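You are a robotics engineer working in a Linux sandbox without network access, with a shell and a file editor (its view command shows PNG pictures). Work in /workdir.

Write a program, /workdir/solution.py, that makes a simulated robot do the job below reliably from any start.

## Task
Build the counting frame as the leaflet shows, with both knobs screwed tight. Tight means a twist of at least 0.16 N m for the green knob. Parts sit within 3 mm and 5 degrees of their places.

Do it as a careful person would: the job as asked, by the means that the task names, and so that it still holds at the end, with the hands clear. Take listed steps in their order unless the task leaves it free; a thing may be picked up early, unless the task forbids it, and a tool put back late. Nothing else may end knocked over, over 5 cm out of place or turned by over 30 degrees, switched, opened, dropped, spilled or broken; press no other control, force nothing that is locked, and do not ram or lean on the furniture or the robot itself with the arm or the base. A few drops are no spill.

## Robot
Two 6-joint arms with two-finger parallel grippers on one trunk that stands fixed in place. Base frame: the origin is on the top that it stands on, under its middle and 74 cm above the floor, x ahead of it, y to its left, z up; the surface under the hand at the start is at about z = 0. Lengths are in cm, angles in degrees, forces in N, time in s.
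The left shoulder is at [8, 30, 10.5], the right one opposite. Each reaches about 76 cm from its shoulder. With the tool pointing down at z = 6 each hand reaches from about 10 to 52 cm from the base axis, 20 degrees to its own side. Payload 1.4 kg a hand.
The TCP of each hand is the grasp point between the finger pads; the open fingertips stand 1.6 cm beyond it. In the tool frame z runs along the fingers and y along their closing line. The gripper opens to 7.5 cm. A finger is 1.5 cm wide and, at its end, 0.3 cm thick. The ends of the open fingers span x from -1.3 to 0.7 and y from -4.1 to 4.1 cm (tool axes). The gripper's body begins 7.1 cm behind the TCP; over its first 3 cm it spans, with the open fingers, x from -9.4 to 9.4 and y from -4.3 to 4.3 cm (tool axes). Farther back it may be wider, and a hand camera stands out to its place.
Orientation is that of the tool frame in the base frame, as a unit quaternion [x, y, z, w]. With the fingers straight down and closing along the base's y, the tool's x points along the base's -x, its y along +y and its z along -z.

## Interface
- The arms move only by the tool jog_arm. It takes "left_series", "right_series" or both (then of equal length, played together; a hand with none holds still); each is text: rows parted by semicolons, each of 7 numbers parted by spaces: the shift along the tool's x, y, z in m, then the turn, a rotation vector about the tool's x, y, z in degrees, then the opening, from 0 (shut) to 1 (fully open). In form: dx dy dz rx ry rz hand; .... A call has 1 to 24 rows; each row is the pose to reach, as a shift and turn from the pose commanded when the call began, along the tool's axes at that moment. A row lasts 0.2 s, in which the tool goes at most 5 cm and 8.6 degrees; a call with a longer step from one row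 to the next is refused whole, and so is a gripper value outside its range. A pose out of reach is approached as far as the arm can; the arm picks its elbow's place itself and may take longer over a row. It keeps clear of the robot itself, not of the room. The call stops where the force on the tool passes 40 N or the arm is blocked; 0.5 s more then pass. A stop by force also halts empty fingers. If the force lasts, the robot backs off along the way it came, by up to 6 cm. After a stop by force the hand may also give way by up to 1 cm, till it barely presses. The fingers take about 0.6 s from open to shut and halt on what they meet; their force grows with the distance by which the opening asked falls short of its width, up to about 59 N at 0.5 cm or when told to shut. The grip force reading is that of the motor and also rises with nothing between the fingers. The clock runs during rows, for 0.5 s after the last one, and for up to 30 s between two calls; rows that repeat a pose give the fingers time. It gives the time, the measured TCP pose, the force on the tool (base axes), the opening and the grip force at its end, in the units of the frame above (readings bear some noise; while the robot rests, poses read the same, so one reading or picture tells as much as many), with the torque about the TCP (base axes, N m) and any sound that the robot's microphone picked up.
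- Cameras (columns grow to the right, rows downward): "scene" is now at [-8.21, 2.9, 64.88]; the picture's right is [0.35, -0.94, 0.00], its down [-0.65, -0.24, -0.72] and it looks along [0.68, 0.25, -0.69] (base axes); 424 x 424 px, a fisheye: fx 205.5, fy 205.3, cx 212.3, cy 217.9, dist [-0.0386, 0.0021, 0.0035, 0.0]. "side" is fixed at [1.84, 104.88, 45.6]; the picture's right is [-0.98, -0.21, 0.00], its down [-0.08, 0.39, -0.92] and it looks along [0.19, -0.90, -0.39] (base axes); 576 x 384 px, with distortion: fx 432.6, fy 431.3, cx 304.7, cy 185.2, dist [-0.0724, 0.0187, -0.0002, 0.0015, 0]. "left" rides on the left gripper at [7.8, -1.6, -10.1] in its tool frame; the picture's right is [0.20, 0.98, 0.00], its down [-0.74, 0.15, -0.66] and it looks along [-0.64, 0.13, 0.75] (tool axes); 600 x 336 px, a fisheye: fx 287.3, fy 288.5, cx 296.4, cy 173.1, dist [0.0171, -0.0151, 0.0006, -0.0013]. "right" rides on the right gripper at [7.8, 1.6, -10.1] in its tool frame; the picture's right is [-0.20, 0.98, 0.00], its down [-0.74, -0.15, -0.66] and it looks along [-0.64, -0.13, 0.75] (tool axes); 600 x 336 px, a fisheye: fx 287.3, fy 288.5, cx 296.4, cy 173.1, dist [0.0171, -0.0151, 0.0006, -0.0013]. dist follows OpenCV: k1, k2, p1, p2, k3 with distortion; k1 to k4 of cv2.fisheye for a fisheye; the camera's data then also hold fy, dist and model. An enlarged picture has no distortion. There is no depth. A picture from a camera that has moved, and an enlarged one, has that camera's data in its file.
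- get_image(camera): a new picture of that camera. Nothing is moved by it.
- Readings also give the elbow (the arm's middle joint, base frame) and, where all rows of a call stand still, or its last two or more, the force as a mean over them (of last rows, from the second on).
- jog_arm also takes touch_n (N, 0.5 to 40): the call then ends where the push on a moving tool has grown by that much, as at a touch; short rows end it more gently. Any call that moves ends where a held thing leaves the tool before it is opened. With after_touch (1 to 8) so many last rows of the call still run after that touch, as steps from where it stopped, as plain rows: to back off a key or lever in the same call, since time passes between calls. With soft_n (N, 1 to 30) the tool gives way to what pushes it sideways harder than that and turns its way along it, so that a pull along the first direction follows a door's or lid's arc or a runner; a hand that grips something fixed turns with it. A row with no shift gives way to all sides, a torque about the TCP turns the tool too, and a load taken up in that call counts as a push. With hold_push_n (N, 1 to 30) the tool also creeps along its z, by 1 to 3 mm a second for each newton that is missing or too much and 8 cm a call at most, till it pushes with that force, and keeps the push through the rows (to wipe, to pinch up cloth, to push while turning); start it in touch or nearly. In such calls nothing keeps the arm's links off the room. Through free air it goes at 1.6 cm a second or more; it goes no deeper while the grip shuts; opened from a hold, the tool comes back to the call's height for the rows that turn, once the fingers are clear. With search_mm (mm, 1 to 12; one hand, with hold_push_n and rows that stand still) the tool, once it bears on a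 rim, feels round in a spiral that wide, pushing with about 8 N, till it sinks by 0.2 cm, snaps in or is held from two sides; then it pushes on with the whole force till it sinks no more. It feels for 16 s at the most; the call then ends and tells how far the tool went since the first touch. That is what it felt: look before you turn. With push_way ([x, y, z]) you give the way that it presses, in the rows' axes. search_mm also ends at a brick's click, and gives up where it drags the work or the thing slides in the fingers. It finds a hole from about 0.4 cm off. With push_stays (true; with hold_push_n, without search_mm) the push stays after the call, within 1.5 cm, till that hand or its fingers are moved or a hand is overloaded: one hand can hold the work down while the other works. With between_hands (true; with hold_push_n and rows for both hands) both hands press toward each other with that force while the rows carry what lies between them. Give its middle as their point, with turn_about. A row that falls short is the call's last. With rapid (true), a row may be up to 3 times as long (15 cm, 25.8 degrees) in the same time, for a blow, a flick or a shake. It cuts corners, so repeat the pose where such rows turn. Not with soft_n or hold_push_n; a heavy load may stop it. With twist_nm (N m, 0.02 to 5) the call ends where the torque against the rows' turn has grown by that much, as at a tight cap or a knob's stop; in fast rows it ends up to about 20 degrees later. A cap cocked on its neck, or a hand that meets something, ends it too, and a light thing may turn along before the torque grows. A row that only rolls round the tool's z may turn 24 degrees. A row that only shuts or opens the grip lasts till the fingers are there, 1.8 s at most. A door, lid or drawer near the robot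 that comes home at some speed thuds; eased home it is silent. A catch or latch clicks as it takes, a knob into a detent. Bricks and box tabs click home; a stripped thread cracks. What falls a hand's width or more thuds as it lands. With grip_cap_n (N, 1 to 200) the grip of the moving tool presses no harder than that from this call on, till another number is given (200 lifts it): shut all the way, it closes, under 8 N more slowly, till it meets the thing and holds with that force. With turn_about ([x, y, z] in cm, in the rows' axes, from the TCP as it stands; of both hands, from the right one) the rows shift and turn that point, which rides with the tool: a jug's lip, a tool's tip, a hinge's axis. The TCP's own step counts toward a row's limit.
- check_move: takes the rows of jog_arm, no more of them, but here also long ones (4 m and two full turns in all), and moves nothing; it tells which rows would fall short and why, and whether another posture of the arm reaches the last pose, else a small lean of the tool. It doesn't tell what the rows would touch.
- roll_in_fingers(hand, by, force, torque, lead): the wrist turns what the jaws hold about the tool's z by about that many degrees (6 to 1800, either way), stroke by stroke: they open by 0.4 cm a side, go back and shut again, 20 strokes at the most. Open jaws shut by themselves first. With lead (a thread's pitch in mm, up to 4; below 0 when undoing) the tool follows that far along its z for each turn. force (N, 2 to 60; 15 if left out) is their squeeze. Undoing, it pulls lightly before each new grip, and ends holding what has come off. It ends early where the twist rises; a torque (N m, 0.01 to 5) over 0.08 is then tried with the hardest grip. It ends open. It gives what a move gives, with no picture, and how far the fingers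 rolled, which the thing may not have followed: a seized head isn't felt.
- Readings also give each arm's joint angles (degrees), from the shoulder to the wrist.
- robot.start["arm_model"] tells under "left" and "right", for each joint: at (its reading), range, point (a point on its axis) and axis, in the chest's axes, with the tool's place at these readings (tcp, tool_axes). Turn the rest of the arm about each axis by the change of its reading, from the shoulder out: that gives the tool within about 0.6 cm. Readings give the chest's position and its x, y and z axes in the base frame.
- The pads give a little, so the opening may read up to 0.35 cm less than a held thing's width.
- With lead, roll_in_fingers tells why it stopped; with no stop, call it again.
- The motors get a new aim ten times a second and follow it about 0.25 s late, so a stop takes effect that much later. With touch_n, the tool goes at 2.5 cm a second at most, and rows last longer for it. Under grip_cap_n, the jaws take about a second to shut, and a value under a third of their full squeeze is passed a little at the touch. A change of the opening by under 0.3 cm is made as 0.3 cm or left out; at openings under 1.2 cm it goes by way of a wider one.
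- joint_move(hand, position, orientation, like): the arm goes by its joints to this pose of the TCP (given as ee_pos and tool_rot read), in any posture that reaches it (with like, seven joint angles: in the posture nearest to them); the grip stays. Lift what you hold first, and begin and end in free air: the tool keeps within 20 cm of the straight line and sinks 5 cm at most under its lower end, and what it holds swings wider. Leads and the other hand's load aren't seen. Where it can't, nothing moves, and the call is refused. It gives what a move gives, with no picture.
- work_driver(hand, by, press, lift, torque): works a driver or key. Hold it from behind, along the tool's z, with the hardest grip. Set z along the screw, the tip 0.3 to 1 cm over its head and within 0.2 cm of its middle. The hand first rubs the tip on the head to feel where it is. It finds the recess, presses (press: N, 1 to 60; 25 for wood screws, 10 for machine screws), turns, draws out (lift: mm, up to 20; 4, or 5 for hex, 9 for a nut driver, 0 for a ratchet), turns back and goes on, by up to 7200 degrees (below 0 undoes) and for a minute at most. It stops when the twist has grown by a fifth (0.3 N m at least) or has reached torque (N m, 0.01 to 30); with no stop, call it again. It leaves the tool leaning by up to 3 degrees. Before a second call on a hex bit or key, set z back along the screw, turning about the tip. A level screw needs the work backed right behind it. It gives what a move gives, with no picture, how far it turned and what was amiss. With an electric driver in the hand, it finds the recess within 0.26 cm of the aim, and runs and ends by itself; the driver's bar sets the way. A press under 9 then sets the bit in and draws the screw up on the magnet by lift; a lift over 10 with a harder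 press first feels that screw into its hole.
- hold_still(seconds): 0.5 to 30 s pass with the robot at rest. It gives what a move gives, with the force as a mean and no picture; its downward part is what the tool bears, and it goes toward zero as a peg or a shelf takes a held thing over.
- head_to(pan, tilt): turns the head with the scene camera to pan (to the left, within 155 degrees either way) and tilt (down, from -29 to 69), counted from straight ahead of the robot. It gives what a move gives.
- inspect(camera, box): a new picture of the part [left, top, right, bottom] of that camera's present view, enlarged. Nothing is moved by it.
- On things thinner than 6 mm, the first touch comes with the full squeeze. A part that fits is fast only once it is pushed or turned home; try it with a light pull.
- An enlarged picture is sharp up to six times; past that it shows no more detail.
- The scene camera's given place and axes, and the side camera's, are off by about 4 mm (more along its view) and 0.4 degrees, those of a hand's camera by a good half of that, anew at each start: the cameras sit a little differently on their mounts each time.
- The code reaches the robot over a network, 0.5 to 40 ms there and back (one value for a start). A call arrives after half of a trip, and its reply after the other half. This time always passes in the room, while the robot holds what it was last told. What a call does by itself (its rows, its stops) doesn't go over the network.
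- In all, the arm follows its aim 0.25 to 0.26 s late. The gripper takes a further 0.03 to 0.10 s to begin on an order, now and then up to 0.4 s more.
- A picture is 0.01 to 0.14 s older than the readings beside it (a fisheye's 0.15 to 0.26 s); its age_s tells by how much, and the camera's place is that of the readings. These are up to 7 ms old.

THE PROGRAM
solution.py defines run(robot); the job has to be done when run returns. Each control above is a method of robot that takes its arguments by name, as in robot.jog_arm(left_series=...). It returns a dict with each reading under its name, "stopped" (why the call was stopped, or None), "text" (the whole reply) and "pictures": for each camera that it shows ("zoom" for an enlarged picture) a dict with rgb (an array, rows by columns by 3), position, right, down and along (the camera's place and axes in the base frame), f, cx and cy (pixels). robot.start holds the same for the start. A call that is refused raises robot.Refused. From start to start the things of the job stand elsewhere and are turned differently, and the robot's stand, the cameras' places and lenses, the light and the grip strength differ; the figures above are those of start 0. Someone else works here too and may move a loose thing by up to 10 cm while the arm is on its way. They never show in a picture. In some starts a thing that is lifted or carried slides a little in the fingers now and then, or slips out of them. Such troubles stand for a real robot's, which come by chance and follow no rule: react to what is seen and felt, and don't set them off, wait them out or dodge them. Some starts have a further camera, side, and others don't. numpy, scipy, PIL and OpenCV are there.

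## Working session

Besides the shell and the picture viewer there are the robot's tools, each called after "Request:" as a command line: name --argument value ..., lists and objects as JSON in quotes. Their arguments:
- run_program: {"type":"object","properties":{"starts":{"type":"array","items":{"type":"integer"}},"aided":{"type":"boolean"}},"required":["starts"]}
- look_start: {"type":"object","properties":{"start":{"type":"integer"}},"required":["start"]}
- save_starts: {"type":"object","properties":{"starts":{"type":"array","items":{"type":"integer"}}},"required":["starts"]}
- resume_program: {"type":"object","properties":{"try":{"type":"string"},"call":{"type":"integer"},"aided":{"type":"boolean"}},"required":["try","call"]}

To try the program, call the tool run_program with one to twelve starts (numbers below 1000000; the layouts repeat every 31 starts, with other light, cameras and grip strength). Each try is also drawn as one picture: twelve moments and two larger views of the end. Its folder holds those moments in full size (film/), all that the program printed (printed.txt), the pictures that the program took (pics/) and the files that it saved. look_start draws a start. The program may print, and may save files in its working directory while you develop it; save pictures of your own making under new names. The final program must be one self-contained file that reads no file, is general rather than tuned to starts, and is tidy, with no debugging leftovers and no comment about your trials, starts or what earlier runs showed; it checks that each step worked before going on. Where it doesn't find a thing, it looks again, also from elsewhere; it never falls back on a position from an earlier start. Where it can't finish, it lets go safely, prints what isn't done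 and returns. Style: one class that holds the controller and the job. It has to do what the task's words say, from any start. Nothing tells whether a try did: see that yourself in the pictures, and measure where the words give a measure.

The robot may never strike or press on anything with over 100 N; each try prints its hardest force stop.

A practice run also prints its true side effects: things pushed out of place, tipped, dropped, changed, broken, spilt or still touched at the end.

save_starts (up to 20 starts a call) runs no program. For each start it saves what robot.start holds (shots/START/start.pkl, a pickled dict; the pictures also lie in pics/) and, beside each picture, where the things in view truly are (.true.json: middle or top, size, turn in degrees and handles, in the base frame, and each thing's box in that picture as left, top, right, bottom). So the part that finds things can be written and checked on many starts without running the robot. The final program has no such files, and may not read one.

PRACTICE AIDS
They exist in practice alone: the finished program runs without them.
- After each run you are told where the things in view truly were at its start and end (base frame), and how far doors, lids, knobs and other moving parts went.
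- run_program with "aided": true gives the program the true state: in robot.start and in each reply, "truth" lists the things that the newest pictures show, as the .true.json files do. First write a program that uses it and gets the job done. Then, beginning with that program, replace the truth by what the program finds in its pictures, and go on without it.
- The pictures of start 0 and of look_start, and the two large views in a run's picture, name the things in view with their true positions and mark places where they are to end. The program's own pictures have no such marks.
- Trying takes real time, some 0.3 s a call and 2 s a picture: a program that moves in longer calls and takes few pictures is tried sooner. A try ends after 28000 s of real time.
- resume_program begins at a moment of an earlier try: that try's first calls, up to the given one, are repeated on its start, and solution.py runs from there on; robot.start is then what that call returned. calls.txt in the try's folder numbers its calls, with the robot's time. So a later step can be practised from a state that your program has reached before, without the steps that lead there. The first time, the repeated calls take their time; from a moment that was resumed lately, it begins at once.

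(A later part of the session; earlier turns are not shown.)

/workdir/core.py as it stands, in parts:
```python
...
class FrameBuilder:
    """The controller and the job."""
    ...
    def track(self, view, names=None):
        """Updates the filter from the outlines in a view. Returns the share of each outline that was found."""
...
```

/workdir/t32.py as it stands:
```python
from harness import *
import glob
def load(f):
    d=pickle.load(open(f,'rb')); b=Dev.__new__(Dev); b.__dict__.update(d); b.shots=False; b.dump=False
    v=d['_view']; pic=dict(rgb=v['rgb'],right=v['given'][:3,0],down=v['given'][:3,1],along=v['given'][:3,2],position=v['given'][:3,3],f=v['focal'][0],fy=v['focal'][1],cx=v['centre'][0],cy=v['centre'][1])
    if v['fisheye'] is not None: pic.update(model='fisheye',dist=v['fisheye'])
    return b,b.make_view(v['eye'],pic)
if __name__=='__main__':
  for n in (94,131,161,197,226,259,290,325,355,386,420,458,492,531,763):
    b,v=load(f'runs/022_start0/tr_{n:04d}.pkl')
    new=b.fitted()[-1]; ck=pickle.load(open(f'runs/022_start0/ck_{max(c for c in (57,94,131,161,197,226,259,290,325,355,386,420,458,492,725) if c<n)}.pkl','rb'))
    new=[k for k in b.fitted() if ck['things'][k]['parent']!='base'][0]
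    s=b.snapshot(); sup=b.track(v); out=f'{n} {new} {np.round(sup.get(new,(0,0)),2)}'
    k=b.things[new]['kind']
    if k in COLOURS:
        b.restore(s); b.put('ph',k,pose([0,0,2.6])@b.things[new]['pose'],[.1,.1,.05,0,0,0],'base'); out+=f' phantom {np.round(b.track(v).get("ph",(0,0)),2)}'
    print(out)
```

Request:
run_program --starts '[2,8,10,13,16,18,19,20,21,22,23,25]' --aided true

```text
start 2: the program ran to its end; ended at 1404 s after 797 calls; force stops 0; side effects: none; picture: runs/039_start2/film.png
truly, at the start (base frame, cm): counting frame base middle [29.1, 1.7, 9.3], turned -72.0 degrees; wooden rod middle [47.6, -17.1, 8.5], turned -105.0 degrees; wooden rod middle [46.5, -21.5, 8.5], turned -105.0 degrees; wooden rod middle [45.1, -25.4, 8.5], turned -104.0 degrees; red wooden bead middle [26.9, 36.7, 1.8], turned -86.0 degrees; red wooden bead middle [21.0, 29.8, 1.8], turned -86.0 degrees; yellow wooden bead middle [20.1, 42.6, 1.8], turned -86.0 degrees; yellow wooden bead middle [33.8, 30.7, 1.8], turned -86.0 degrees; yellow wooden bead middle [26.5, 43.0, 1.8], turned -86.0 degrees; blue wooden bead middle [20.6, 36.2, 1.8], turned -86.0 degrees; blue wooden bead middle [27.4, 30.3, 1.8], turned -86.0 degrees; blue wooden bead middle [32.9, 43.5, 1.8], turned -86.0 degrees; blue wooden bead middle [33.3, 37.1, 1.8], turned -86.0 degrees; top rail middle [42.1, 4.3, 0.9], turned -98.0 degrees; green knob middle [35.6, -14.5, 1.2], turned 60.0 degrees; green knob middle [30.6, -34.1, 1.2], turned 83.0 degrees
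truly, at the end (base frame, cm): counting frame base middle [28.9, 1.7, 9.3], turned -74.0 degrees; wooden rod middle [28.9, 1.7, 8.7], turned -61.0 degrees; wooden rod middle [30.2, -3.1, 8.7], turned -107.0 degrees; wooden rod middle [27.5, 6.5, 8.7], turned -59.0 degrees; red wooden bead middle [27.6, 6.6, 4.1], turned -162.0 degrees; red wooden bead middle [27.5, 6.5, 6.7], turned -179.0 degrees; yellow wooden bead middle [28.8, 1.6, 9.3], turned 137.0 degrees; yellow wooden bead middle [28.9, 1.7, 4.1], turned -165.0 degrees; yellow wooden bead middle [28.8, 1.6, 6.7], turned -165.0 degrees; blue wooden bead middle [30.1, -3.1, 11.9], turned 154.0 degrees; blue wooden bead middle [30.2, -3.0, 9.3], turned -177.0 degrees; blue wooden bead middle [30.1, -3.1, 6.7], turned -177.0 degrees; blue wooden bead middle [30.2, -3.0, 4.1], turned -164.0 degrees; top rail middle [28.9, 1.7, 16.7], turned -74.0 degrees; green knob middle [31.5, -7.8, 18.7], turned 94.0 degrees; green knob middle [26.2, 11.1, 18.7], turned 162.0 degrees
The counting frame is built. [tighten(9.8,) @651]
real time 1777 calls 797 t 1401.6 [tighten(9.8,) @651]

start 8: the program crashed; ended at 562 s after 336 calls; force stops 0; side effects: cf yellow0 is still touched; picture: runs/039_start8/film.png
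truly, at the start (base frame, cm): counting frame base middle [22.0, -0.9, 9.3], turned 77.0 degrees; wooden rod middle [36.1, -16.7, 8.5], turned -90.0 degrees; wooden rod middle [36.1, -21.2, 8.5], turned -90.0 degrees; wooden rod middle [36.1, -25.7, 8.5], turned -90.0 degrees; red wooden bead middle [28.4, 31.8, 1.8], turned -100.0 degrees; red wooden bead middle [21.1, 26.5, 1.8], turned -100.0 degrees; yellow wooden bead middle [23.2, 39.1, 1.8], turned -100.0 degrees; yellow wooden bead middle [33.7, 24.4, 1.8], turned -100.0 degrees; yellow wooden bead middle [29.5, 38.1, 1.8], turned -100.0 degrees; blue wooden bead middle [22.1, 32.8, 1.8], turned -100.0 degrees; blue wooden bead middle [27.4, 25.5, 1.8], turned -100.0 degrees; blue wooden bead middle [35.8, 37.0, 1.8], turned -100.0 degrees; blue wooden bead middle [34.7, 30.7, 1.8], turned -100.0 degrees; top rail middle [40.6, 2.2, 0.9], turned -118.0 degrees; green knob middle [12.3, -20.0, 1.2], turned -53.0 degrees; green knob middle [43.7, -17.8, 1.2], turned 96.0 degrees
truly, at the end (base frame, cm): counting frame base middle [22.0, -0.9, 9.3], turned 77.0 degrees; wooden rod middle [23.1, 4.0, 8.7], turned -43.0 degrees; wooden rod middle [22.0, -0.9, 8.7], turned -43.0 degrees; wooden rod middle [20.9, -5.8, 8.7], turned -12.0 degrees; red wooden bead middle [20.8, -5.8, 4.1], turned 155.0 degrees; red wooden bead middle [20.8, -5.8, 6.7], turned -116.0 degrees; yellow wooden bead middle [21.8, -0.6, 18.7], turned 165.0 degrees; yellow wooden bead middle [22.0, -0.9, 6.7], turned -160.0 degrees; yellow wooden bead middle [22.0, -1.0, 4.1], turned -173.0 degrees; blue wooden bead middle [22.1, 32.8, 1.8], turned -100.0 degrees; blue wooden bead middle [27.4, 25.5, 1.8], turned -100.0 degrees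; blue wooden bead middle [35.8, 37.0, 1.8], turned -100.0 degrees; blue wooden bead middle [34.7, 30.7, 1.8], turned -100.0 degrees; top rail middle [40.6, 2.2, 0.9], turned -118.0 degrees; green knob middle [12.3, -20.0, 1.2], turned -53.0 degrees; green knob middle [43.7, -17.8, 1.2], turned 96.0 degrees
6, in thread_bead
    def thread_bead(s,*a): s.step(super().thread_bead,*a)
                           ~~~~~~^^^^^^^^^^^^^^^^^^^^^^^^
  File "/workdir/harness.py", line 124, in step
    s.checkpoint(f'{f.__name__}{a} real {time.time()-s.t0:.0f}'); f(*a); print('  done',s.truth_of(s.focus))
                                                                  ~^^^^
  File "/workdir/core.py", line 1633, in thread_bead
    self.slide_in(hand, on_top, THREADED, [[0, 0, -BEAD_HEIGHT / 2]])
    ~~~~~~~~~~~~~^^^^^^^^^^^^^^^^^^^^^^^^^^^^^^^^^^^^^^^^^^^^^^^^^^^^
  File "/workdir/core.py", line 1407, in slide_in
    self.enter(hand, goal, plan, spots, press)
    ~~~~~~~~~~^^^^^^^^^^^^^^^^^^^^^^^^^^^^^^^^
  File "/workdir/harness.py", line 115, in enter
    try: super().enter(hand,goal,plan,spots,p)
         ~~~~~~~~~~~~~^^^^^^^^^^^^^^^^^^^^^^^^
  File "/workdir/core.py", line 1387, in enter
    lowering = self.poise(hand, aim, 0.9, carry(self.things[name]['pose'], spots), 0.06)
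  File "/workdir/harness.py", line 107, in poise
    r=super().poise(hand,*a); s.say('poised',s.truth_of(s.focus),'| base',s.truth_of('base').split('|')[-1]); return r
  File "/workdir/core.py", line 1210, in poise
    self.look(hand, (carry(aim(), spots)[:, None] + [[3, 3, 3], [-3, -3, -3]]).reshape(-1, 3))
    ~~~~~~~~~^^^^^^^^^^^^^^^^^^^^^^^^^^^^^^^^^^^^^^^^^^^^^^^^^^^^^^^^^^^^^^^^^^^^^^^^^^^^^^^^^
  File "/workdir/core.py", line 1189, in look
    self.track(self.picture(hand))
    ~~~~~~~~~~^^^^^^^^^^^^^^^^^^^^
  File "/workdir/harness.py", line 76, in track
    sup=super().track(view,names)
  File "/workdir/harness.py", line 40, in track
    r=super().track(view,names,**k)
  File "/workdir/core.py", line 881, in track
    total = self.search(view, names, root)
  File "/workdir/core.py", line 832, in search
    _, sizes, modes = np.linalg.svd(flow.reshape(-1, len(root)) @ root, full_matrices=False)
                      ~~~~~~~~~~~~~^^^^^^^^^^^^^^^^^^^^^^^^^^^^^^^^^^^^^^^^^^^^^^^^^^^^^^^^^
    u, s, vh = gufunc(a, signature=signature)
               ~~~~~~^^^^^^^^^^^^^^^^^^^^^^^^
    raise LinAlgError("SVD did not converge")
numpy.linalg.LinAlgError: SVD did not converge

start 10: the program ran to its end; ended at 1486 s after 852 calls; force stops 0; side effects: none; picture: runs/039_start10/film.png
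truly, at the start (base frame, cm): counting frame base middle [20.1, -5.6, 9.3], turned 62.0 degrees; wooden rod middle [36.0, -33.9, 8.5], turned -119.0 degrees; wooden rod middle [33.8, -37.9, 8.5], turned -119.0 degrees; wooden rod middle [31.7, -41.8, 8.5], turned -119.0 degrees; red wooden bead middle [33.5, 23.4, 1.8], turned -72.0 degrees; red wooden bead middle [29.3, 15.4, 1.8], turned -72.0 degrees; yellow wooden bead middle [25.4, 27.6, 1.8], turned -72.0 degrees; yellow wooden bead middle [41.5, 19.3, 1.8], turned -72.0 degrees; yellow wooden bead middle [31.5, 29.5, 1.8], turned -72.0 degrees; blue wooden bead middle [27.4, 21.5, 1.8], turned -72.0 degrees; blue wooden bead middle [35.4, 17.3, 1.8], turned -72.0 degrees; blue wooden bead middle [37.6, 31.5, 1.8], turned -72.0 degrees; blue wooden bead middle [39.6, 25.4, 1.8], turned -72.0 degrees; top rail middle [41.7, -10.0, 0.9], turned 59.0 degrees; green knob middle [14.1, -28.9, 1.2], turned 76.0 degrees; green knob middle [19.9, -24.7, 1.2], turned 28.0 degrees
truly, at the end (base frame, cm): counting frame base middle [19.8, -5.5, 9.3], turned 63.0 degrees; wooden rod middle [22.1, -1.1, 8.7], turned -61.0 degrees; wooden rod middle [19.8, -5.6, 8.7], turned -38.0 degrees; wooden rod middle [17.6, -10.0, 8.7], turned -24.0 degrees; red wooden bead middle [17.5, -10.0, 6.7], turned -146.0 degrees; red wooden bead middle [17.5, -10.0, 4.1], turned -54.0 degrees; yellow wooden bead middle [19.8, -5.7, 9.3], turned -85.0 degrees; yellow wooden bead middle [19.8, -5.7, 6.7], turned -146.0 degrees; yellow wooden bead middle [19.8, -5.6, 4.1], turned -143.0 degrees; blue wooden bead middle [22.0, -1.2, 6.7], turned -161.0 degrees; blue wooden bead middle [22.0, -1.2, 4.1], turned -126.0 degrees; blue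 wooden bead middle [22.0, -1.2, 9.3], turned -146.0 degrees; blue wooden bead middle [22.0, -1.2, 11.9], turned -136.0 degrees; top rail middle [19.8, -5.6, 16.7], turned 63.0 degrees; green knob middle [24.3, 3.2, 18.7], turned -55.0 degrees; green knob middle [15.4, -14.3, 18.7], turned 70.0 degrees
The counting frame is built. [tighten(9.8,) @719]
real time 1879 calls 852 t 1484.0 [tighten(9.8,) @719]

start 13: the program ran to its end; ended at 1514 s after 894 calls; force stops 0; side effects: none; picture: runs/039_start13/film.png
truly, at the start (base frame, cm): counting frame base middle [15.1, -8.0, 9.3], turned -146.0 degrees; wooden rod middle [31.9, -36.1, 8.5], turned -90.0 degrees; wooden rod middle [31.9, -40.6, 8.5], turned -90.0 degrees; wooden rod middle [31.9, -45.1, 8.5], turned -90.0 degrees; red wooden bead middle [28.0, 13.6, 1.8], turned -93.0 degrees; red wooden bead middle [21.3, 7.5, 1.8], turned -93.0 degrees; yellow wooden bead middle [22.0, 20.3, 1.8], turned -93.0 degrees; yellow wooden bead middle [34.1, 6.9, 1.8], turned -93.0 degrees; yellow wooden bead middle [28.4, 20.0, 1.8], turned -93.0 degrees; blue wooden bead middle [21.6, 13.9, 1.8], turned -93.0 degrees; blue wooden bead middle [27.7, 7.2, 1.8], turned -93.0 degrees; blue wooden bead middle [34.7, 19.7, 1.8], turned -93.0 degrees; blue wooden bead middle [34.4, 13.3, 1.8], turned -93.0 degrees; top rail middle [39.6, -12.4, 0.9], turned 71.0 degrees; green knob middle [13.5, -37.5, 1.2], turned 124.0 degrees; green knob middle [43.3, -36.8, 1.2], turned 162.0 degrees
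truly, at the end (base frame, cm): counting frame base middle [17.5, -11.6, 9.3], turned -159.0 degrees; wooden rod middle [22.2, -9.8, 8.7], turned -24.0 degrees; wooden rod middle [17.5, -11.6, 8.7], turned -24.0 degrees; wooden rod middle [12.8, -13.4, 8.7], turned -25.0 degrees; red wooden bead middle [22.1, -9.8, 6.7], turned -103.0 degrees; red wooden bead middle [22.1, -9.9, 4.1], turned -105.0 degrees; yellow wooden bead middle [17.5, -11.6, 4.1], turned -106.0 degrees; yellow wooden bead middle [17.5, -11.6, 9.3], turned -87.0 degrees; yellow wooden bead middle [17.6, -11.6, 6.7], turned -116.0 degrees; blue wooden bead middle [12.8, -13.4, 4.1], turned -109.0 degrees; blue wooden bead middle [12.9, -13.4, 9.3], turned 178.0 degrees; blue wooden bead middle [12.9, -13.4, 11.9], turned 140.0 degrees; blue wooden bead middle [12.9, -13.4, 6.7], turned -105.0 degrees; top rail middle [17.5, -11.6, 16.7], turned 21.0 degrees; green knob middle [8.4, -15.1, 18.7], turned -134.0 degrees; green knob middle [26.7, -8.1, 18.7], turned -121.0 degrees
NOTE tries 2 [fit_rail('rail', 0.0, 15.8) @415]
The counting frame is built. [tighten(9.8,) @704]
real time 1966 calls 894 t 1511.3 [tighten(9.8,) @704]

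start 16: the program ran to its end; ended at 520 s after 274 calls; force stops 0; side effects: none; picture: runs/039_start16/film.png
truly, at the start (base frame, cm): counting frame base middle [28.1, -16.9, 9.3], turned -3.0 degrees; wooden rod middle [30.9, -39.0, 8.5], turned -89.0 degrees; wooden rod middle [31.0, -43.5, 8.5], turned -89.0 degrees; wooden rod middle [31.0, -47.9, 8.5], turned -89.0 degrees; red wooden bead middle [22.0, 6.2, 1.8], turned -81.0 degrees; red wooden bead middle [16.7, -1.1, 1.8], turned -81.0 degrees; yellow wooden bead middle [14.7, 11.5, 1.8], turned -81.0 degrees; yellow wooden bead middle [29.3, 0.9, 1.8], turned -81.0 degrees; yellow wooden bead middle [21.0, 12.5, 1.8], turned -81.0 degrees; blue wooden bead middle [15.7, 5.2, 1.8], turned -81.0 degrees; blue wooden bead middle [23.0, -0.1, 1.8], turned -81.0 degrees; blue wooden bead middle [27.3, 13.5, 1.8], turned -81.0 degrees; blue wooden bead middle [28.3, 7.2, 1.8], turned -81.0 degrees; top rail middle [40.8, -36.7, 0.9], turned -97.0 degrees; green knob middle [51.2, -40.6, 1.2], turned 12.0 degrees; green knob middle [15.8, -25.4, 1.2], turned 102.0 degrees
truly, at the end (base frame, cm): counting frame base middle [28.1, -16.9, 9.3], turned -3.0 degrees; wooden rod middle [30.9, -38.9, 8.5], turned -89.0 degrees; wooden rod middle [23.1, -16.7, 8.7], turned -46.0 degrees; wooden rod middle [28.1, -16.9, 8.7], turned -32.0 degrees; red wooden bead middle [22.0, 6.2, 1.8], turned -81.0 degrees; red wooden bead middle [16.7, -1.1, 1.8], turned -81.0 degrees; yellow wooden bead middle [14.7, 11.5, 1.8], turned -81.0 degrees; yellow wooden bead middle [29.3, 0.9, 1.8], turned -81.0 degrees; yellow wooden bead middle [21.0, 12.5, 1.8], turned -81.0 degrees; blue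 wooden bead middle [15.7, 5.2, 1.8], turned -81.0 degrees; blue wooden bead middle [23.0, -0.1, 1.8], turned -81.0 degrees; blue wooden bead middle [27.3, 13.5, 1.8], turned -81.0 degrees; blue wooden bead middle [28.3, 7.2, 1.8], turned -81.0 degrees; top rail middle [40.8, -36.7, 0.9], turned -97.0 degrees; green knob middle [51.2, -40.6, 1.2], turned 12.0 degrees; green knob middle [15.8, -25.4, 1.2], turned 102.0 degrees
; short by 1.3 cm and 2.0 degrees)'] [fit_rod('rod', 5.0, 0.7) @118]
  [152] !! None ['right hand out of reach, approached as far as the arm can: row 20 (row 20: joint 4 at its end (1 is at the shoulder); short by 2.4 cm and 5.0 degrees)'] [fit_rod('rod', 5.0, 0.7) @118]
Setback: the right hand was stopped. [fit_rod('rod', 5.0, 0.7) @118]
  [170] !! None ['right hand out of reach, approached as far as the arm can: row 3 (row 3: joint 4 at its end (1 is at the shoulder); short by 1.2 cm and 2.0 degrees)'] [fit_rod('rod', 5.0, 0.7) @118]
  [182] !! None ['right hand out of reach, approached as far as the arm can: row 20 (row 20: joint 4 at its end (1 is at the shoulder); short by 1.2 cm and 2.0 degrees)'] [fit_rod('rod', 5.0, 0.7) @118]
Setback: the right hand was stopped. [fit_rod('rod', 5.0, 0.7) @118]
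  [200] !! None ['right hand out of reach, approached as far as the arm can: row 2 (row 2: joint 4 at its end (1 is at the shoulder); short by 1.2 cm and 2.0 degrees)'] [fit_rod('rod', 5.0, 0.7) @118]
  [212] !! None ['right hand out of reach, approached as far as the arm can: row 21 (row 21: joint 4 at its end (1 is at the shoulder); short by 2.3 cm and 5.0 degrees)'] [fit_rod('rod', 5.0, 0.7) @118]
Setback: the right hand was stopped. [fit_rod('rod', 5.0, 0.7) @118]
  [230] !! None ['right hand out of reach, approached as far as the arm can: row 2 (row 2: joint 4 at its end (1 is at the shoulder); short by 1.2 cm and 2.0 degrees)'] [fit_rod('rod', 5.0, 0.7) @118]
  [242] !! None ['right hand out of reach, approached as far as the arm can: row 21 (row 21: joint 4 at its end (1 is at the shoulder); short by 1.2 cm and 2.0 degrees)'] [fit_rod('rod', 5.0, 0.7) @118]
Setback: the right hand was stopped. [fit_rod('rod', 5.0, 0.7) @118]
  [260] !! None ['right hand out of reach, approached as far as the arm can: row 3 (row 3: joint 4 at its end (1 is at the shoulder); short by 2.4 cm and 5.0 degrees)'] [fit_rod('rod', 5.0, 0.7) @118]
  [272] !! None ['right hand out of reach, approached as far as the arm can: row 20 (row 20: joint 4 at its end (1 is at the shoulder); short by 1.2 cm and 2.0 degrees)'] [fit_rod('rod', 5.0, 0.7) @118]
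Setback: the right hand was stopped. [fit_rod('rod', 5.0, 0.7) @118]
Not done: a rod, a red bead, a red bead, a yellow bead, a yellow bead, a yellow bead, a blue bead, a blue bead, a blue bead, a blue bead, a rail, a knob, a knob, tighteni [fit_rod('rod', 5.0, 0.7) @118]
real time 420 calls 274 t 519.6 [fit_rod('rod', 5.0, 0.7) @118]

start 18: the program ran to its end; ended at 1096 s after 552 calls; force stops 0; side effects: none; picture: runs/039_start18/film.png
truly, at the start (base frame, cm): counting frame base middle [23.1, 3.3, 9.3], turned 11.0 degrees; wooden rod middle [27.0, -9.5, 8.5], turned -67.0 degrees; wooden rod middle [28.8, -13.7, 8.5], turned -67.0 degrees; wooden rod middle [30.5, -17.8, 8.5], turned -67.0 degrees; red wooden bead middle [28.9, 45.7, 1.8], turned -98.0 degrees; red wooden bead middle [21.7, 40.2, 1.8], turned -98.0 degrees; yellow wooden bead middle [23.4, 52.9, 1.8], turned -98.0 degrees; yellow wooden bead middle [34.4, 38.5, 1.8], turned -98.0 degrees; yellow wooden bead middle [29.7, 52.1, 1.8], turned -98.0 degrees; blue wooden bead middle [22.5, 46.6, 1.8], turned -98.0 degrees; blue wooden bead middle [28.0, 39.4, 1.8], turned -98.0 degrees; blue wooden bead middle [36.1, 51.2, 1.8], turned -98.0 degrees; blue wooden bead middle [35.2, 44.9, 1.8], turned -98.0 degrees; top rail middle [42.2, 4.8, 0.9], turned 93.0 degrees; green knob middle [29.8, 26.9, 1.2], turned -77.0 degrees; green knob middle [26.1, 18.7, 1.2], turned -106.0 degrees
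truly, at the end (base frame, cm): counting frame base middle [23.1, 3.3, 9.3], turned 11.0 degrees; wooden rod middle [24.6, 1.0, 3.3], turned -165.0 degrees; wooden rod middle [16.9, 2.6, 3.3], turned 13.0 degrees; wooden rod middle [18.2, 2.4, 8.7], turned 5.0 degrees; red wooden bead middle [28.9, 45.7, 1.8], turned -98.0 degrees; red wooden bead middle [21.7, 40.2, 1.8], turned -98.0 degrees; yellow wooden bead middle [23.4, 52.9, 1.8], turned -98.0 degrees; yellow wooden bead middle [34.4, 38.5, 1.8], turned -98.0 degrees; yellow wooden bead middle [29.7, 52.1, 1.8], turned -98.0 degrees; blue wooden bead middle [22.5, 46.6, 1.8], turned -98.0 degrees; blue wooden bead middle [28.0, 39.4, 1.8], turned -98.0 degrees; blue wooden bead middle [36.1, 51.2, 1.8], turned -98.0 degrees; blue wooden bead middle [35.2, 44.9, 1.8], turned -98.0 degrees; top rail middle [42.2, 4.8, 0.9], turned 93.0 degrees; green knob middle [29.8, 26.9, 1.2], turned -77.0 degrees; green knob middle [26.1, 18.7, 1.2], turned -106.0 degrees
NOTE tries 2 [fit_rod('rod', -5.0, 0.7) @22]
Setback: the rod 3 is not seen in its place. [fit_rod('rod', -5.0, 0.7) @22]
NOTE tries 4 [fit_rod('rod', -5.0, 0.7) @144]
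Setback: the rod 2 is not seen in its place. [fit_rod('rod', -5.0, 0.7) @144]
Setback: a part is missing. [fit_rod('rod', 0.0, 0.7) @329]
Setback: a part is missing. [fit_rod('rod', 0.0, 0.7) @376]
Setback: a part is missing. [fit_rod('rod', 0.0, 0.7) @420]
Setback: a part is missing. [fit_rod('rod', 0.0, 0.7) @464]
Setback: a part is missing. [fit_rod('rod', 0.0, 0.7) @508]
Setback: a part is missing. [fit_rod('rod', 0.0, 0.7) @552]
Not done: a rod, a rod, a red bead, a red bead, a yellow bead, a yellow bead, a yellow bead, a blue bead, a blue bead, a blue bead, a blue bead, a rail, a knob, a knob, t [fit_rod('rod', 0.0, 0.7) @552]
real time 893 calls 552 t 1096.3 [fit_rod('rod', 0.0, 0.7) @552]

start 19: the program ran to its end; ended at 1374 s after 817 calls; force stops 0; side effects: none; picture: runs/039_start19/film.png
truly, at the start (base frame, cm): counting frame base middle [28.5, -3.9, 9.3], turned -79.0 degrees; wooden rod middle [46.5, -26.7, 8.5], turned -73.0 degrees; wooden rod middle [47.8, -31.0, 8.5], turned -73.0 degrees; wooden rod middle [49.1, -35.9, 8.5], turned -61.0 degrees; red wooden bead middle [32.0, 26.4, 1.8], turned -72.0 degrees; red wooden bead middle [27.8, 18.3, 1.8], turned -72.0 degrees; yellow wooden bead middle [23.9, 30.5, 1.8], turned -72.0 degrees; yellow wooden bead middle [40.0, 22.3, 1.8], turned -72.0 degrees; yellow wooden bead middle [30.0, 32.5, 1.8], turned -72.0 degrees; blue wooden bead middle [25.9, 24.4, 1.8], turned -72.0 degrees; blue wooden bead middle [33.9, 20.3, 1.8], turned -72.0 degrees; blue wooden bead middle [36.1, 34.5, 1.8], turned -72.0 degrees; blue wooden bead middle [38.0, 28.4, 1.8], turned -72.0 degrees; top rail middle [38.2, -7.3, 0.9], turned -90.0 degrees; green knob middle [44.5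, -10.6, 1.2], turned 121.0 degrees; green knob middle [17.7, -11.3, 1.2], turned -124.0 degrees
truly, at the end (base frame, cm): counting frame base middle [27.3, -4.0, 9.3], turned -84.0 degrees; wooden rod middle [26.8, 1.0, 8.7], turned -21.0 degrees; wooden rod middle [27.8, -9.0, 8.7], turned -67.0 degrees; wooden rod middle [27.3, -4.0, 8.7], turned -10.0 degrees; red wooden bead middle [26.8, 1.0, 6.7], turned -138.0 degrees; red wooden bead middle [26.8, 1.0, 4.1], turned -79.0 degrees; yellow wooden bead middle [27.4, -4.0, 9.3], turned -170.0 degrees; yellow wooden bead middle [27.3, -4.0, 6.7], turned -137.0 degrees; yellow wooden bead middle [27.4, -3.9, 4.1], turned -167.0 degrees; blue wooden bead middle [27.8, -9.0, 11.9], turned -152.0 degrees; blue wooden bead middle [27.8, -9.0, 4.1], turned -123.0 degrees; blue wooden bead middle [27.8, -9.0, 6.7], turned -137.0 degrees; blue wooden bead middle [27.8, -9.0, 9.3], turned -137.0 degrees; top rail middle [27.3, -4.0, 16.7], turned -84.0 degrees; green knob middle [28.3, -13.7, 18.7], turned 128.0 degrees; green knob middle [26.3, 5.8, 18.7], turned -92.0 degrees
NOTE tries 3 [fit_rail('rail', 0.0, 15.8) @397]
The counting frame is built. [tighten(9.8,) @676]
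real time 1854 calls 817 t 1372.1 [tighten(9.8,) @676]

start 20: the program ran to its end; ended at 1504 s after 872 calls; force stops 0; side effects: none; picture: runs/039_start20/film.png
truly, at the start (base frame, cm): counting frame base middle [24.1, -9.0, 9.3], turned -92.0 degrees; wooden rod middle [41.0, -31.3, 8.5], turned -95.0 degrees; wooden rod middle [40.6, -35.8, 8.5], turned -95.0 degrees; wooden rod middle [40.2, -40.2, 8.5], turned -95.0 degrees; red wooden bead middle [27.5, 26.9, 1.8], turned -125.0 degrees; red wooden bead middle [18.6, 25.4, 1.8], turned -125.0 degrees; yellow wooden bead middle [26.0, 35.9, 1.8], turned -125.0 degrees; yellow wooden bead middle [29.0, 18.0, 1.8], turned -125.0 degrees; yellow wooden bead middle [31.2, 32.1, 1.8], turned -125.0 degrees; blue wooden bead middle [22.3, 30.6, 1.8], turned -125.0 degrees; blue wooden bead middle [23.8, 21.7, 1.8], turned -125.0 degrees; blue wooden bead middle [36.4, 28.4, 1.8], turned -125.0 degrees; blue wooden bead middle [32.7, 23.2, 1.8], turned -125.0 degrees; top rail middle [37.9, -11.0, 0.9], turned 62.0 degrees; green knob middle [31.3, -28.6, 1.2], turned -42.0 degrees; green knob middle [22.0, -27.8, 1.2], turned 110.0 degrees
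truly, at the end (base frame, cm): counting frame base middle [22.3, -8.9, 9.3], turned -99.0 degrees; wooden rod middle [22.3, -8.9, 8.7], turned -45.0 degrees; wooden rod middle [23.1, -4.0, 8.7], turned -45.0 degrees; wooden rod middle [21.5, -13.9, 8.7], turned -20.0 degrees; red wooden bead middle [23.1, -4.0, 6.7], turned 151.0 degrees; red wooden bead middle [23.1, -4.0, 4.1], turned -129.0 degrees; yellow wooden bead middle [22.3, -9.0, 6.7], turned 116.0 degrees; yellow wooden bead middle [22.3, -8.9, 9.3], turned -139.0 degrees; yellow wooden bead middle [22.3, -8.9, 4.1], turned -176.0 degrees; blue wooden bead middle [21.4, -13.9, 11.9], turned 107.0 degrees; blue wooden bead middle [21.5, -13.9, 4.1], turned -148.0 degrees; blue wooden bead middle [21.4, -13.9, 9.3], turned 147.0 degrees; blue wooden bead middle [21.5, -13.9, 6.7], turned 142.0 degrees; top rail middle [22.3, -8.9, 16.7], turned 81.0 degrees; green knob middle [23.9, 0.7, 18.7], turned 26.0 degrees; green knob middle [20.8, -18.6, 18.7], turned 54.0 degrees
The counting frame is built. [tighten(9.8,) @699]
real time 1868 calls 872 t 1501.9 [tighten(9.8,) @699]

start 21: the program ran to its end; ended at 1653 s after 938 calls; force stops 0; side effects: none; picture: runs/039_start21/film.png
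truly, at the start (base frame, cm): counting frame base middle [24.5, 8.9, 9.3], turned 153.0 degrees; wooden rod middle [38.5, -9.8, 8.5], turned -109.0 degrees; wooden rod middle [37.0, -14.0, 8.5], turned -109.0 degrees; wooden rod middle [35.6, -18.3, 8.5], turned -109.0 degrees; red wooden bead middle [29.4, 44.1, 1.8], turned -75.0 degrees; red wooden bead middle [24.9, 36.2, 1.8], turned -75.0 degrees; yellow wooden bead middle [21.5, 48.6, 1.8], turned -75.0 degrees; yellow wooden bead middle [37.3, 39.6, 1.8], turned -75.0 degrees; yellow wooden bead middle [27.7, 50.3, 1.8], turned -75.0 degrees; blue wooden bead middle [23.2, 42.4, 1.8], turned -75.0 degrees; blue wooden bead middle [31.1, 37.9, 1.8], turned -75.0 degrees; blue wooden bead middle [33.9, 52.0, 1.8], turned -75.0 degrees; blue wooden bead middle [35.6, 45.8, 1.8], turned -75.0 degrees; top rail middle [41.7, 14.2, 0.9], turned 81.0 degrees; green knob middle [6.3, -10.0, 1.2], turned 65.0 degrees; green knob middle [47.4, -6.3, 1.2], turned 156.0 degrees
truly, at the end (base frame, cm): counting frame base middle [27.3, 10.9, 9.3], turned 135.0 degrees; wooden rod middle [30.8, 7.3, 8.7], turned -126.0 degrees; wooden rod middle [23.8, 14.4, 8.7], turned -80.0 degrees; wooden rod middle [27.3, 10.9, 8.7], turned -90.0 degrees; red wooden bead middle [30.8, 7.3, 4.1], turned 172.0 degrees; red wooden bead middle [30.7, 7.3, 6.7], turned 179.0 degrees; yellow wooden bead middle [27.2, 10.9, 6.7], turned 148.0 degrees; yellow wooden bead middle [27.2, 10.8, 9.3], turned -153.0 degrees; yellow wooden bead middle [27.2, 10.9, 4.1], turned -170.0 degrees; blue wooden bead middle [23.8, 14.4, 11.9], turned 162.0 degrees; blue wooden bead middle [23.8, 14.4, 4.1], turned -166.0 degrees; blue wooden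 bead middle [23.8, 14.4, 9.3], turned 163.0 degrees; blue wooden bead middle [23.8, 14.4, 6.7], turned -168.0 degrees; top rail middle [27.3, 10.8, 16.7], turned 135.0 degrees; green knob middle [20.4, 17.8, 18.7], turned 79.0 degrees; green knob middle [34.2, 3.9, 18.7], turned 133.0 degrees
Setback: the left hand cannot reach [ 38.4 -10.4  18.5]. [fit_rod('rod', -5.0, 0.7) @23]
NOTE tries 2 [fit_rod('rod', 0.0, 0.7) @81]
Setback: the right hand does not get to [20.5 17.8 19.5]. [tighten(9.8,) @696]
Setback: the right hand does not get to [20.4 17.8 19.5]. [tighten(9.8,) @723]
The counting frame is built. [tighten(9.8,) @757]
real time 2051 calls 938 t 1650.7 [tighten(9.8,) @757]

start 22: the program ran to its end; ended at 416 s after 279 calls; force stops 0; side effects: none; picture: runs/039_start22/film.png
truly, at the start (base frame, cm): counting frame base middle [30.2, 13.4, 9.3], turned 175.0 degrees; wooden rod middle [42.9, -10.0, 8.5], turned -101.0 degrees; wooden rod middle [42.1, -14.5, 8.5], turned -101.0 degrees; wooden rod middle [41.2, -18.9, 8.5], turned -101.0 degrees; red wooden bead middle [37.3, 33.9, 1.8], turned -94.0 degrees; red wooden bead middle [30.4, 28.0, 1.8], turned -94.0 degrees; yellow wooden bead middle [31.3, 40.7, 1.8], turned -94.0 degrees; yellow wooden bead middle [43.2, 27.1, 1.8], turned -94.0 degrees; yellow wooden bead middle [37.7, 40.3, 1.8], turned -94.0 degrees; blue wooden bead middle [30.9, 34.4, 1.8], turned -94.0 degrees; blue wooden bead middle [36.8, 27.5, 1.8], turned -94.0 degrees; blue wooden bead middle [44.1, 39.8, 1.8], turned -94.0 degrees; blue wooden bead middle [43.6, 33.5, 1.8], turned -94.0 degrees; top rail middle [15.1, -7.2, 0.9], turned -103.0 degrees; green knob middle [33.7, -18.5, 1.2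], turned 112.0 degrees; green knob middle [32.8, 4.1, 1.2], turned -57.0 degrees
truly, at the end (base frame, cm): counting frame base middle [30.3, 13.4, 9.3], turned 175.0 degrees; wooden rod middle [35.2, 13.0, 8.7], turned -92.0 degrees; wooden rod middle [40.3, -13.4, 3.1], turned -88.0 degrees; wooden rod middle [30.3, 13.5, 8.7], turned -68.0 degrees; red wooden bead middle [37.3, 33.9, 1.8], turned -94.0 degrees; red wooden bead middle [30.4, 28.0, 1.8], turned -94.0 degrees; yellow wooden bead middle [31.3, 40.7, 1.8], turned -94.0 degrees; yellow wooden bead middle [43.2, 27.1, 1.8], turned -94.0 degrees; yellow wooden bead middle [37.7, 40.3, 1.8], turned -94.0 degrees; blue wooden bead middle [30.9, 34.4, 1.8], turned -94.0 degrees; blue wooden bead middle [36.8, 27.5, 1.8], turned -94.0 degrees; blue wooden bead middle [44.1, 39.8, 1.8], turned -94.0 degrees; blue wooden bead middle [43.6, 33.5, 1.8], turned -94.0 degrees; top rail middle [15.1, -7.2, 0.9], turned -103.0 degrees; green knob middle [33.7, -18.5, 1.2], turned 112.0 degrees; green knob middle [32.8, 4.1, 1.2], turned -57.0 degrees
Setback: the left hand cannot reach [44.5 -8.9 16.8]. [fit_rod('rod', -5.0, 0.7) @21]
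NOTE tries 2 [fit_rod('rod', 0.0, 0.7) @66]
NOTE tries 4 [fit_rod('rod', 5.0, 0.7) @128]
Setback: the right hand cannot reach [25.7 15.6 16.9]. [fit_rod('rod', 5.0, 0.7) @128]
Setback: the right hand cannot bring the rod 2 to its place. [fit_rod('rod', 5.0, 0.7) @238]
Setback: the right hand cannot bring the rod 2 to its place. [fit_rod('rod', 5.0, 0.7) @246]
Setback: the right hand cannot bring the rod 2 to its place. [fit_rod('rod', 5.0, 0.7) @254]
Setback: the right hand cannot bring the rod 2 to its place. [fit_rod('rod', 5.0, 0.7) @262]
Setback: the right hand cannot bring the rod 2 to its place. [fit_rod('rod', 5.0, 0.7) @270]
Not done: a rod, a red bead, a red bead, a yellow bead, a yellow bead, a yellow bead, a blue bead, a blue bead, a blue bead, a blue bead, a rail, a knob, a knob, tighteni [fit_rod('rod', 5.0, 0.7) @270]
real time 503 calls 279 t 416.2 [fit_rod('rod', 5.0, 0.7) @270]

start 23: the program ran to its end; ended at 1465 s after 857 calls; force stops 0; side effects: none; picture: runs/039_start23/film.png
truly, at the start (base frame, cm): counting frame base middle [20.8, 8.1, 9.3], turned 169.0 degrees; wooden rod middle [28.5, -11.3, 8.5], turned -79.0 degrees; wooden rod middle [29.3, -15.7, 8.5], turned -79.0 degrees; wooden rod middle [30.2, -20.1, 8.5], turned -79.0 degrees; red wooden bead middle [28.5, 29.5, 1.8], turned -87.0 degrees; red wooden bead middle [22.5, 22.7, 1.8], turned -87.0 degrees; yellow wooden bead middle [21.8, 35.5, 1.8], turned -87.0 degrees; yellow wooden bead middle [35.2, 23.4, 1.8], turned -87.0 degrees; yellow wooden bead middle [28.2, 35.9, 1.8], turned -87.0 degrees; blue wooden bead middle [22.1, 29.1, 1.8], turned -87.0 degrees; blue wooden bead middle [28.8, 23.1, 1.8], turned -87.0 degrees; blue wooden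 bead middle [34.6, 36.2, 1.8], turned -87.0 degrees; blue wooden bead middle [34.9, 29.8, 1.8], turned -87.0 degrees; top rail middle [39.7, -6.9, 0.9], turned -93.0 degrees; green knob middle [12.2, -6.5, 1.2], turned -58.0 degrees; green knob middle [32.4, -38.5, 1.2], turned -139.0 degrees
truly, at the end (base frame, cm): counting frame base middle [22.1, 9.9, 9.3], turned 158.0 degrees; wooden rod middle [22.1, 9.9, 8.7], turned -56.0 degrees; wooden rod middle [26.8, 8.1, 8.7], turned -33.0 degrees; wooden rod middle [17.5, 11.8, 8.7], turned -36.0 degrees; red wooden bead middle [26.7, 8.1, 4.1], turned -157.0 degrees; red wooden bead middle [26.7, 8.1, 6.7], turned -157.0 degrees; yellow wooden bead middle [22.1, 9.9, 9.3], turned 146.0 degrees; yellow wooden bead middle [22.2, 9.9, 6.7], turned -171.0 degrees; yellow wooden bead middle [22.1, 9.9, 4.1], turned 161.0 degrees; blue wooden bead middle [17.6, 11.8, 11.9], turned -165.0 degrees; blue wooden bead middle [17.6, 11.8, 9.3], turned -176.0 degrees; blue wooden bead middle [17.5, 11.7, 6.7], turned -158.0 degrees; blue wooden bead middle [17.5, 11.7, 4.1], turned -142.0 degrees; top rail middle [22.1, 9.9, 16.7], turned -22.0 degrees; green knob middle [31.2, 6.3, 18.7], turned -21.0 degrees; green knob middle [13.0, 13.6, 18.7], turned -60.0 degrees
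Setback: the rod 1 sticks in the holder. [fit_rod('rod', 0.0, 0.7) @55]
Setback: the blue 1 is not where it was. [thread_bead('blue', 5.0, 4.1) @301]
The counting frame is built. [tighten(9.8,) @679]
real time 1921 calls 857 t 1462.0 [tighten(9.8,) @679]

start 25: the program ran to its end; ended at 1568 s after 896 calls; force stops 0; side effects: none; picture: runs/039_start25/film.png
truly, at the start (base frame, cm): counting frame base middle [24.2, -2.5, 9.3], turned 106.0 degrees; wooden rod middle [43.2, -15.7, 8.5], turned -134.0 degrees; wooden rod middle [40.8, -19.6, 8.5], turned -115.0 degrees; wooden rod middle [38.4, -23.3, 8.5], turned -135.0 degrees; red wooden bead middle [33.3, 34.6, 1.8], turned -75.0 degrees; red wooden bead middle [28.7, 26.8, 1.8], turned -75.0 degrees; yellow wooden bead middle [25.5, 39.1, 1.8], turned -75.0 degrees; yellow wooden bead middle [41.1, 30.0, 1.8], turned -75.0 degrees; yellow wooden bead middle [31.7, 40.8, 1.8], turned -75.0 degrees; blue wooden bead middle [27.1, 33.0, 1.8], turned -75.0 degrees; blue wooden bead middle [34.9, 28.4, 1.8], turned -75.0 degrees; blue wooden bead middle [37.9, 42.4, 1.8], turned -75.0 degrees; blue wooden bead middle [39.5, 36.2, 1.8], turned -75.0 degrees; top rail middle [34.7, 15.7, 0.9], turned 171.0 degrees; green knob middle [41.5, -8.0, 1.2], turned -69.0 degrees; green knob middle [37.6, 7.0, 1.2], turned -132.0 degrees
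truly, at the end (base frame, cm): counting frame base middle [23.2, -2.4, 9.3], turned 100.0 degrees; wooden rod middle [22.3, 2.5, 8.7], turned -77.0 degrees; wooden rod middle [23.2, -2.4, 8.7], turned -60.0 degrees; wooden rod middle [24.0, -7.3, 8.7], turned -139.0 degrees; red wooden bead middle [24.1, -7.3, 4.1], turned -140.0 degrees; red wooden bead middle [24.1, -7.3, 6.7], turned -157.0 degrees; yellow wooden bead middle [23.2, -2.4, 9.3], turned 174.0 degrees; yellow wooden bead middle [23.1, -2.4, 6.7], turned -157.0 degrees; yellow wooden bead middle [23.1, -2.4, 4.1], turned -158.0 degrees; blue wooden bead middle [22.3, 2.5, 6.7], turned -140.0 degrees; blue wooden bead middle [22.3, 2.5, 4.1], turned -140.0 degrees; blue wooden bead middle [22.3, 2.4, 11.9], turned -157.0 degrees; blue wooden bead middle [22.3, 2.4, 9.3], turned -157.0 degrees; top rail middle [23.2, -2.4, 16.7], turned 100.0 degrees; green knob middle [21.4, 7.2, 18.7], turned -72.0 degrees; green knob middle [24.9, -12.1, 18.7], turned -145.0 degrees
Setback: the rod 3 is not where it was. [fit_rod('rod', 5.0, 0.7) @93]
Setback: the blue 2 is not where it was. [thread_bead('blue', 5.0, 6.7) @390]
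The counting frame is built. [tighten(9.8,) @752]
real time 1925 calls 896 t 1565.1 [tighten(9.8,) @752]
```

```bash
cd /workdir; grep -v "^     \|see " runs/039_start16/log.txt | awk '/call 118/{f=1} f' | cut -c1-250 | head -30; python3 - <<'E'
from t32 import *
fs=sorted(glob.glob('runs/039_start8/tr_*.pkl')); b,v=load(fs[-1]); print(fs[-1],np.isfinite(b.cov).all())
try: print(FrameBuilder.track(b,v)['base'])
except Exception as e: print(e)
print(b.arms['right']['low']-JOINT_MARGIN,b.arms['right']['high']+JOINT_MARGIN)
for n in (118,): 
    d=pickle.load(open(f'runs/039_start16/ck_{n}.pkl','rb')); print(d['arms']['right']['bias'],d['arms']['right']['trim'])
E
```

```text
== fit_rod('rod', 5.0, 0.7) real 199: call 118 t=213.6
Setback: a part is missing.
  [119] glide [ 0.03 -0.08  0.23] rot [ 0.2 -0.1  0.1] F [-0.7, 0.3, -3.2]
  [121] travel right  [-139.   15.   61.   85.   91.    2.] 3.0
  [132] shows scene rod 3 [ 0.02 34.  ]
  [134] travel left  [-0. -0. 62. 86. 88. -1.] 3.9
  [138] travel left  [-140.   14.   62.   81.   90.    1.] 3.1
  [140] !! None ['right hand out of reach, approached as far as the arm can: row 1 (row 1: joint 4 at its end (1 is at the shoulder); short by 1.3 cm and 2.0 degrees)']
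  [141] travel right  [-25.   2.  62.  87.  90.   3.] 3.3
  [145] travel right  [-139.   15.   61.   84.   91.    3.] 2.9
  [147] travel left  [-40.  -1.  63.  85.  89.   0.] 3.1
  [151] travel left  [-140.   15.   62.   81.   90.    1.] 2.3
  [152] !! None ['right hand out of reach, approached as far as the arm can: row 20 (row 20: joint 4 at its end (1 is at the shoulder); short by 2.4 cm and 5.0 degrees)']
Setback: the right hand was stopped.
  [154] travel right  [-139.   15.   61.   84.   91.    2.] 2.1
  [162] shows scene rod 3 [ 0.01 34.  ]
  [164] travel left  [ 0.  0. 63. 86. 90.  0.] 3.8
  [168] travel left  [-140.   14.   62.   81.   89.    1.] 3.8
  [170] !! None ['right hand out of reach, approached as far as the arm can: row 3 (row 3: joint 4 at its end (1 is at the shoulder); short by 1.2 cm and 2.0 degrees)']
  [171] travel right  [-16.   1.  63.  87.  89.   3.] 3.3
  [175] travel right  [-139.   15.   61.   84.   91.    2.] 3.0
  [177] travel left  [-40.  -0.  62.  86.  90.   0.] 3.0
  [181] travel left  [-140.   14.   64.   81.   89.    1.] 2.5
  [182] !! None ['right hand out of reach, approached as far as the arm can: row 20 (row 20: joint 4 at its end (1 is at the shoulder); short by 1.2 cm and 2.0 degrees)']
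Setback: the right hand was stopped.
  [184] travel right  [-139.   15.   61.   84.   91.    3.] 2.0
  [192] shows scene rod 3 [ 0.02 34.  ]
  [194] travel left  [-0. -0. 61. 85. 89. -0.] 3.4
  [198] travel left  [-140.   15.   63.   81.   90.    1.] 2.7
  [200] !! None ['right hand out of reach, approached as far as the arm can: row 2 (row 2: joint 4 at its end (1 is at the shoulder); short by 1.2 cm and 2.0 degrees)']
runs/039_start8/tr_0336.pkl True
SVD did not converge
[-148.  -88.    2.  -88.    2. -118.] [173. 118. 175.  88. 178. 118.]
[-0.4   0.19  0.47 -4.42 -0.82 -3.13] [ 0.2   0.   -0.32  0.14  0.17  0.09]
```

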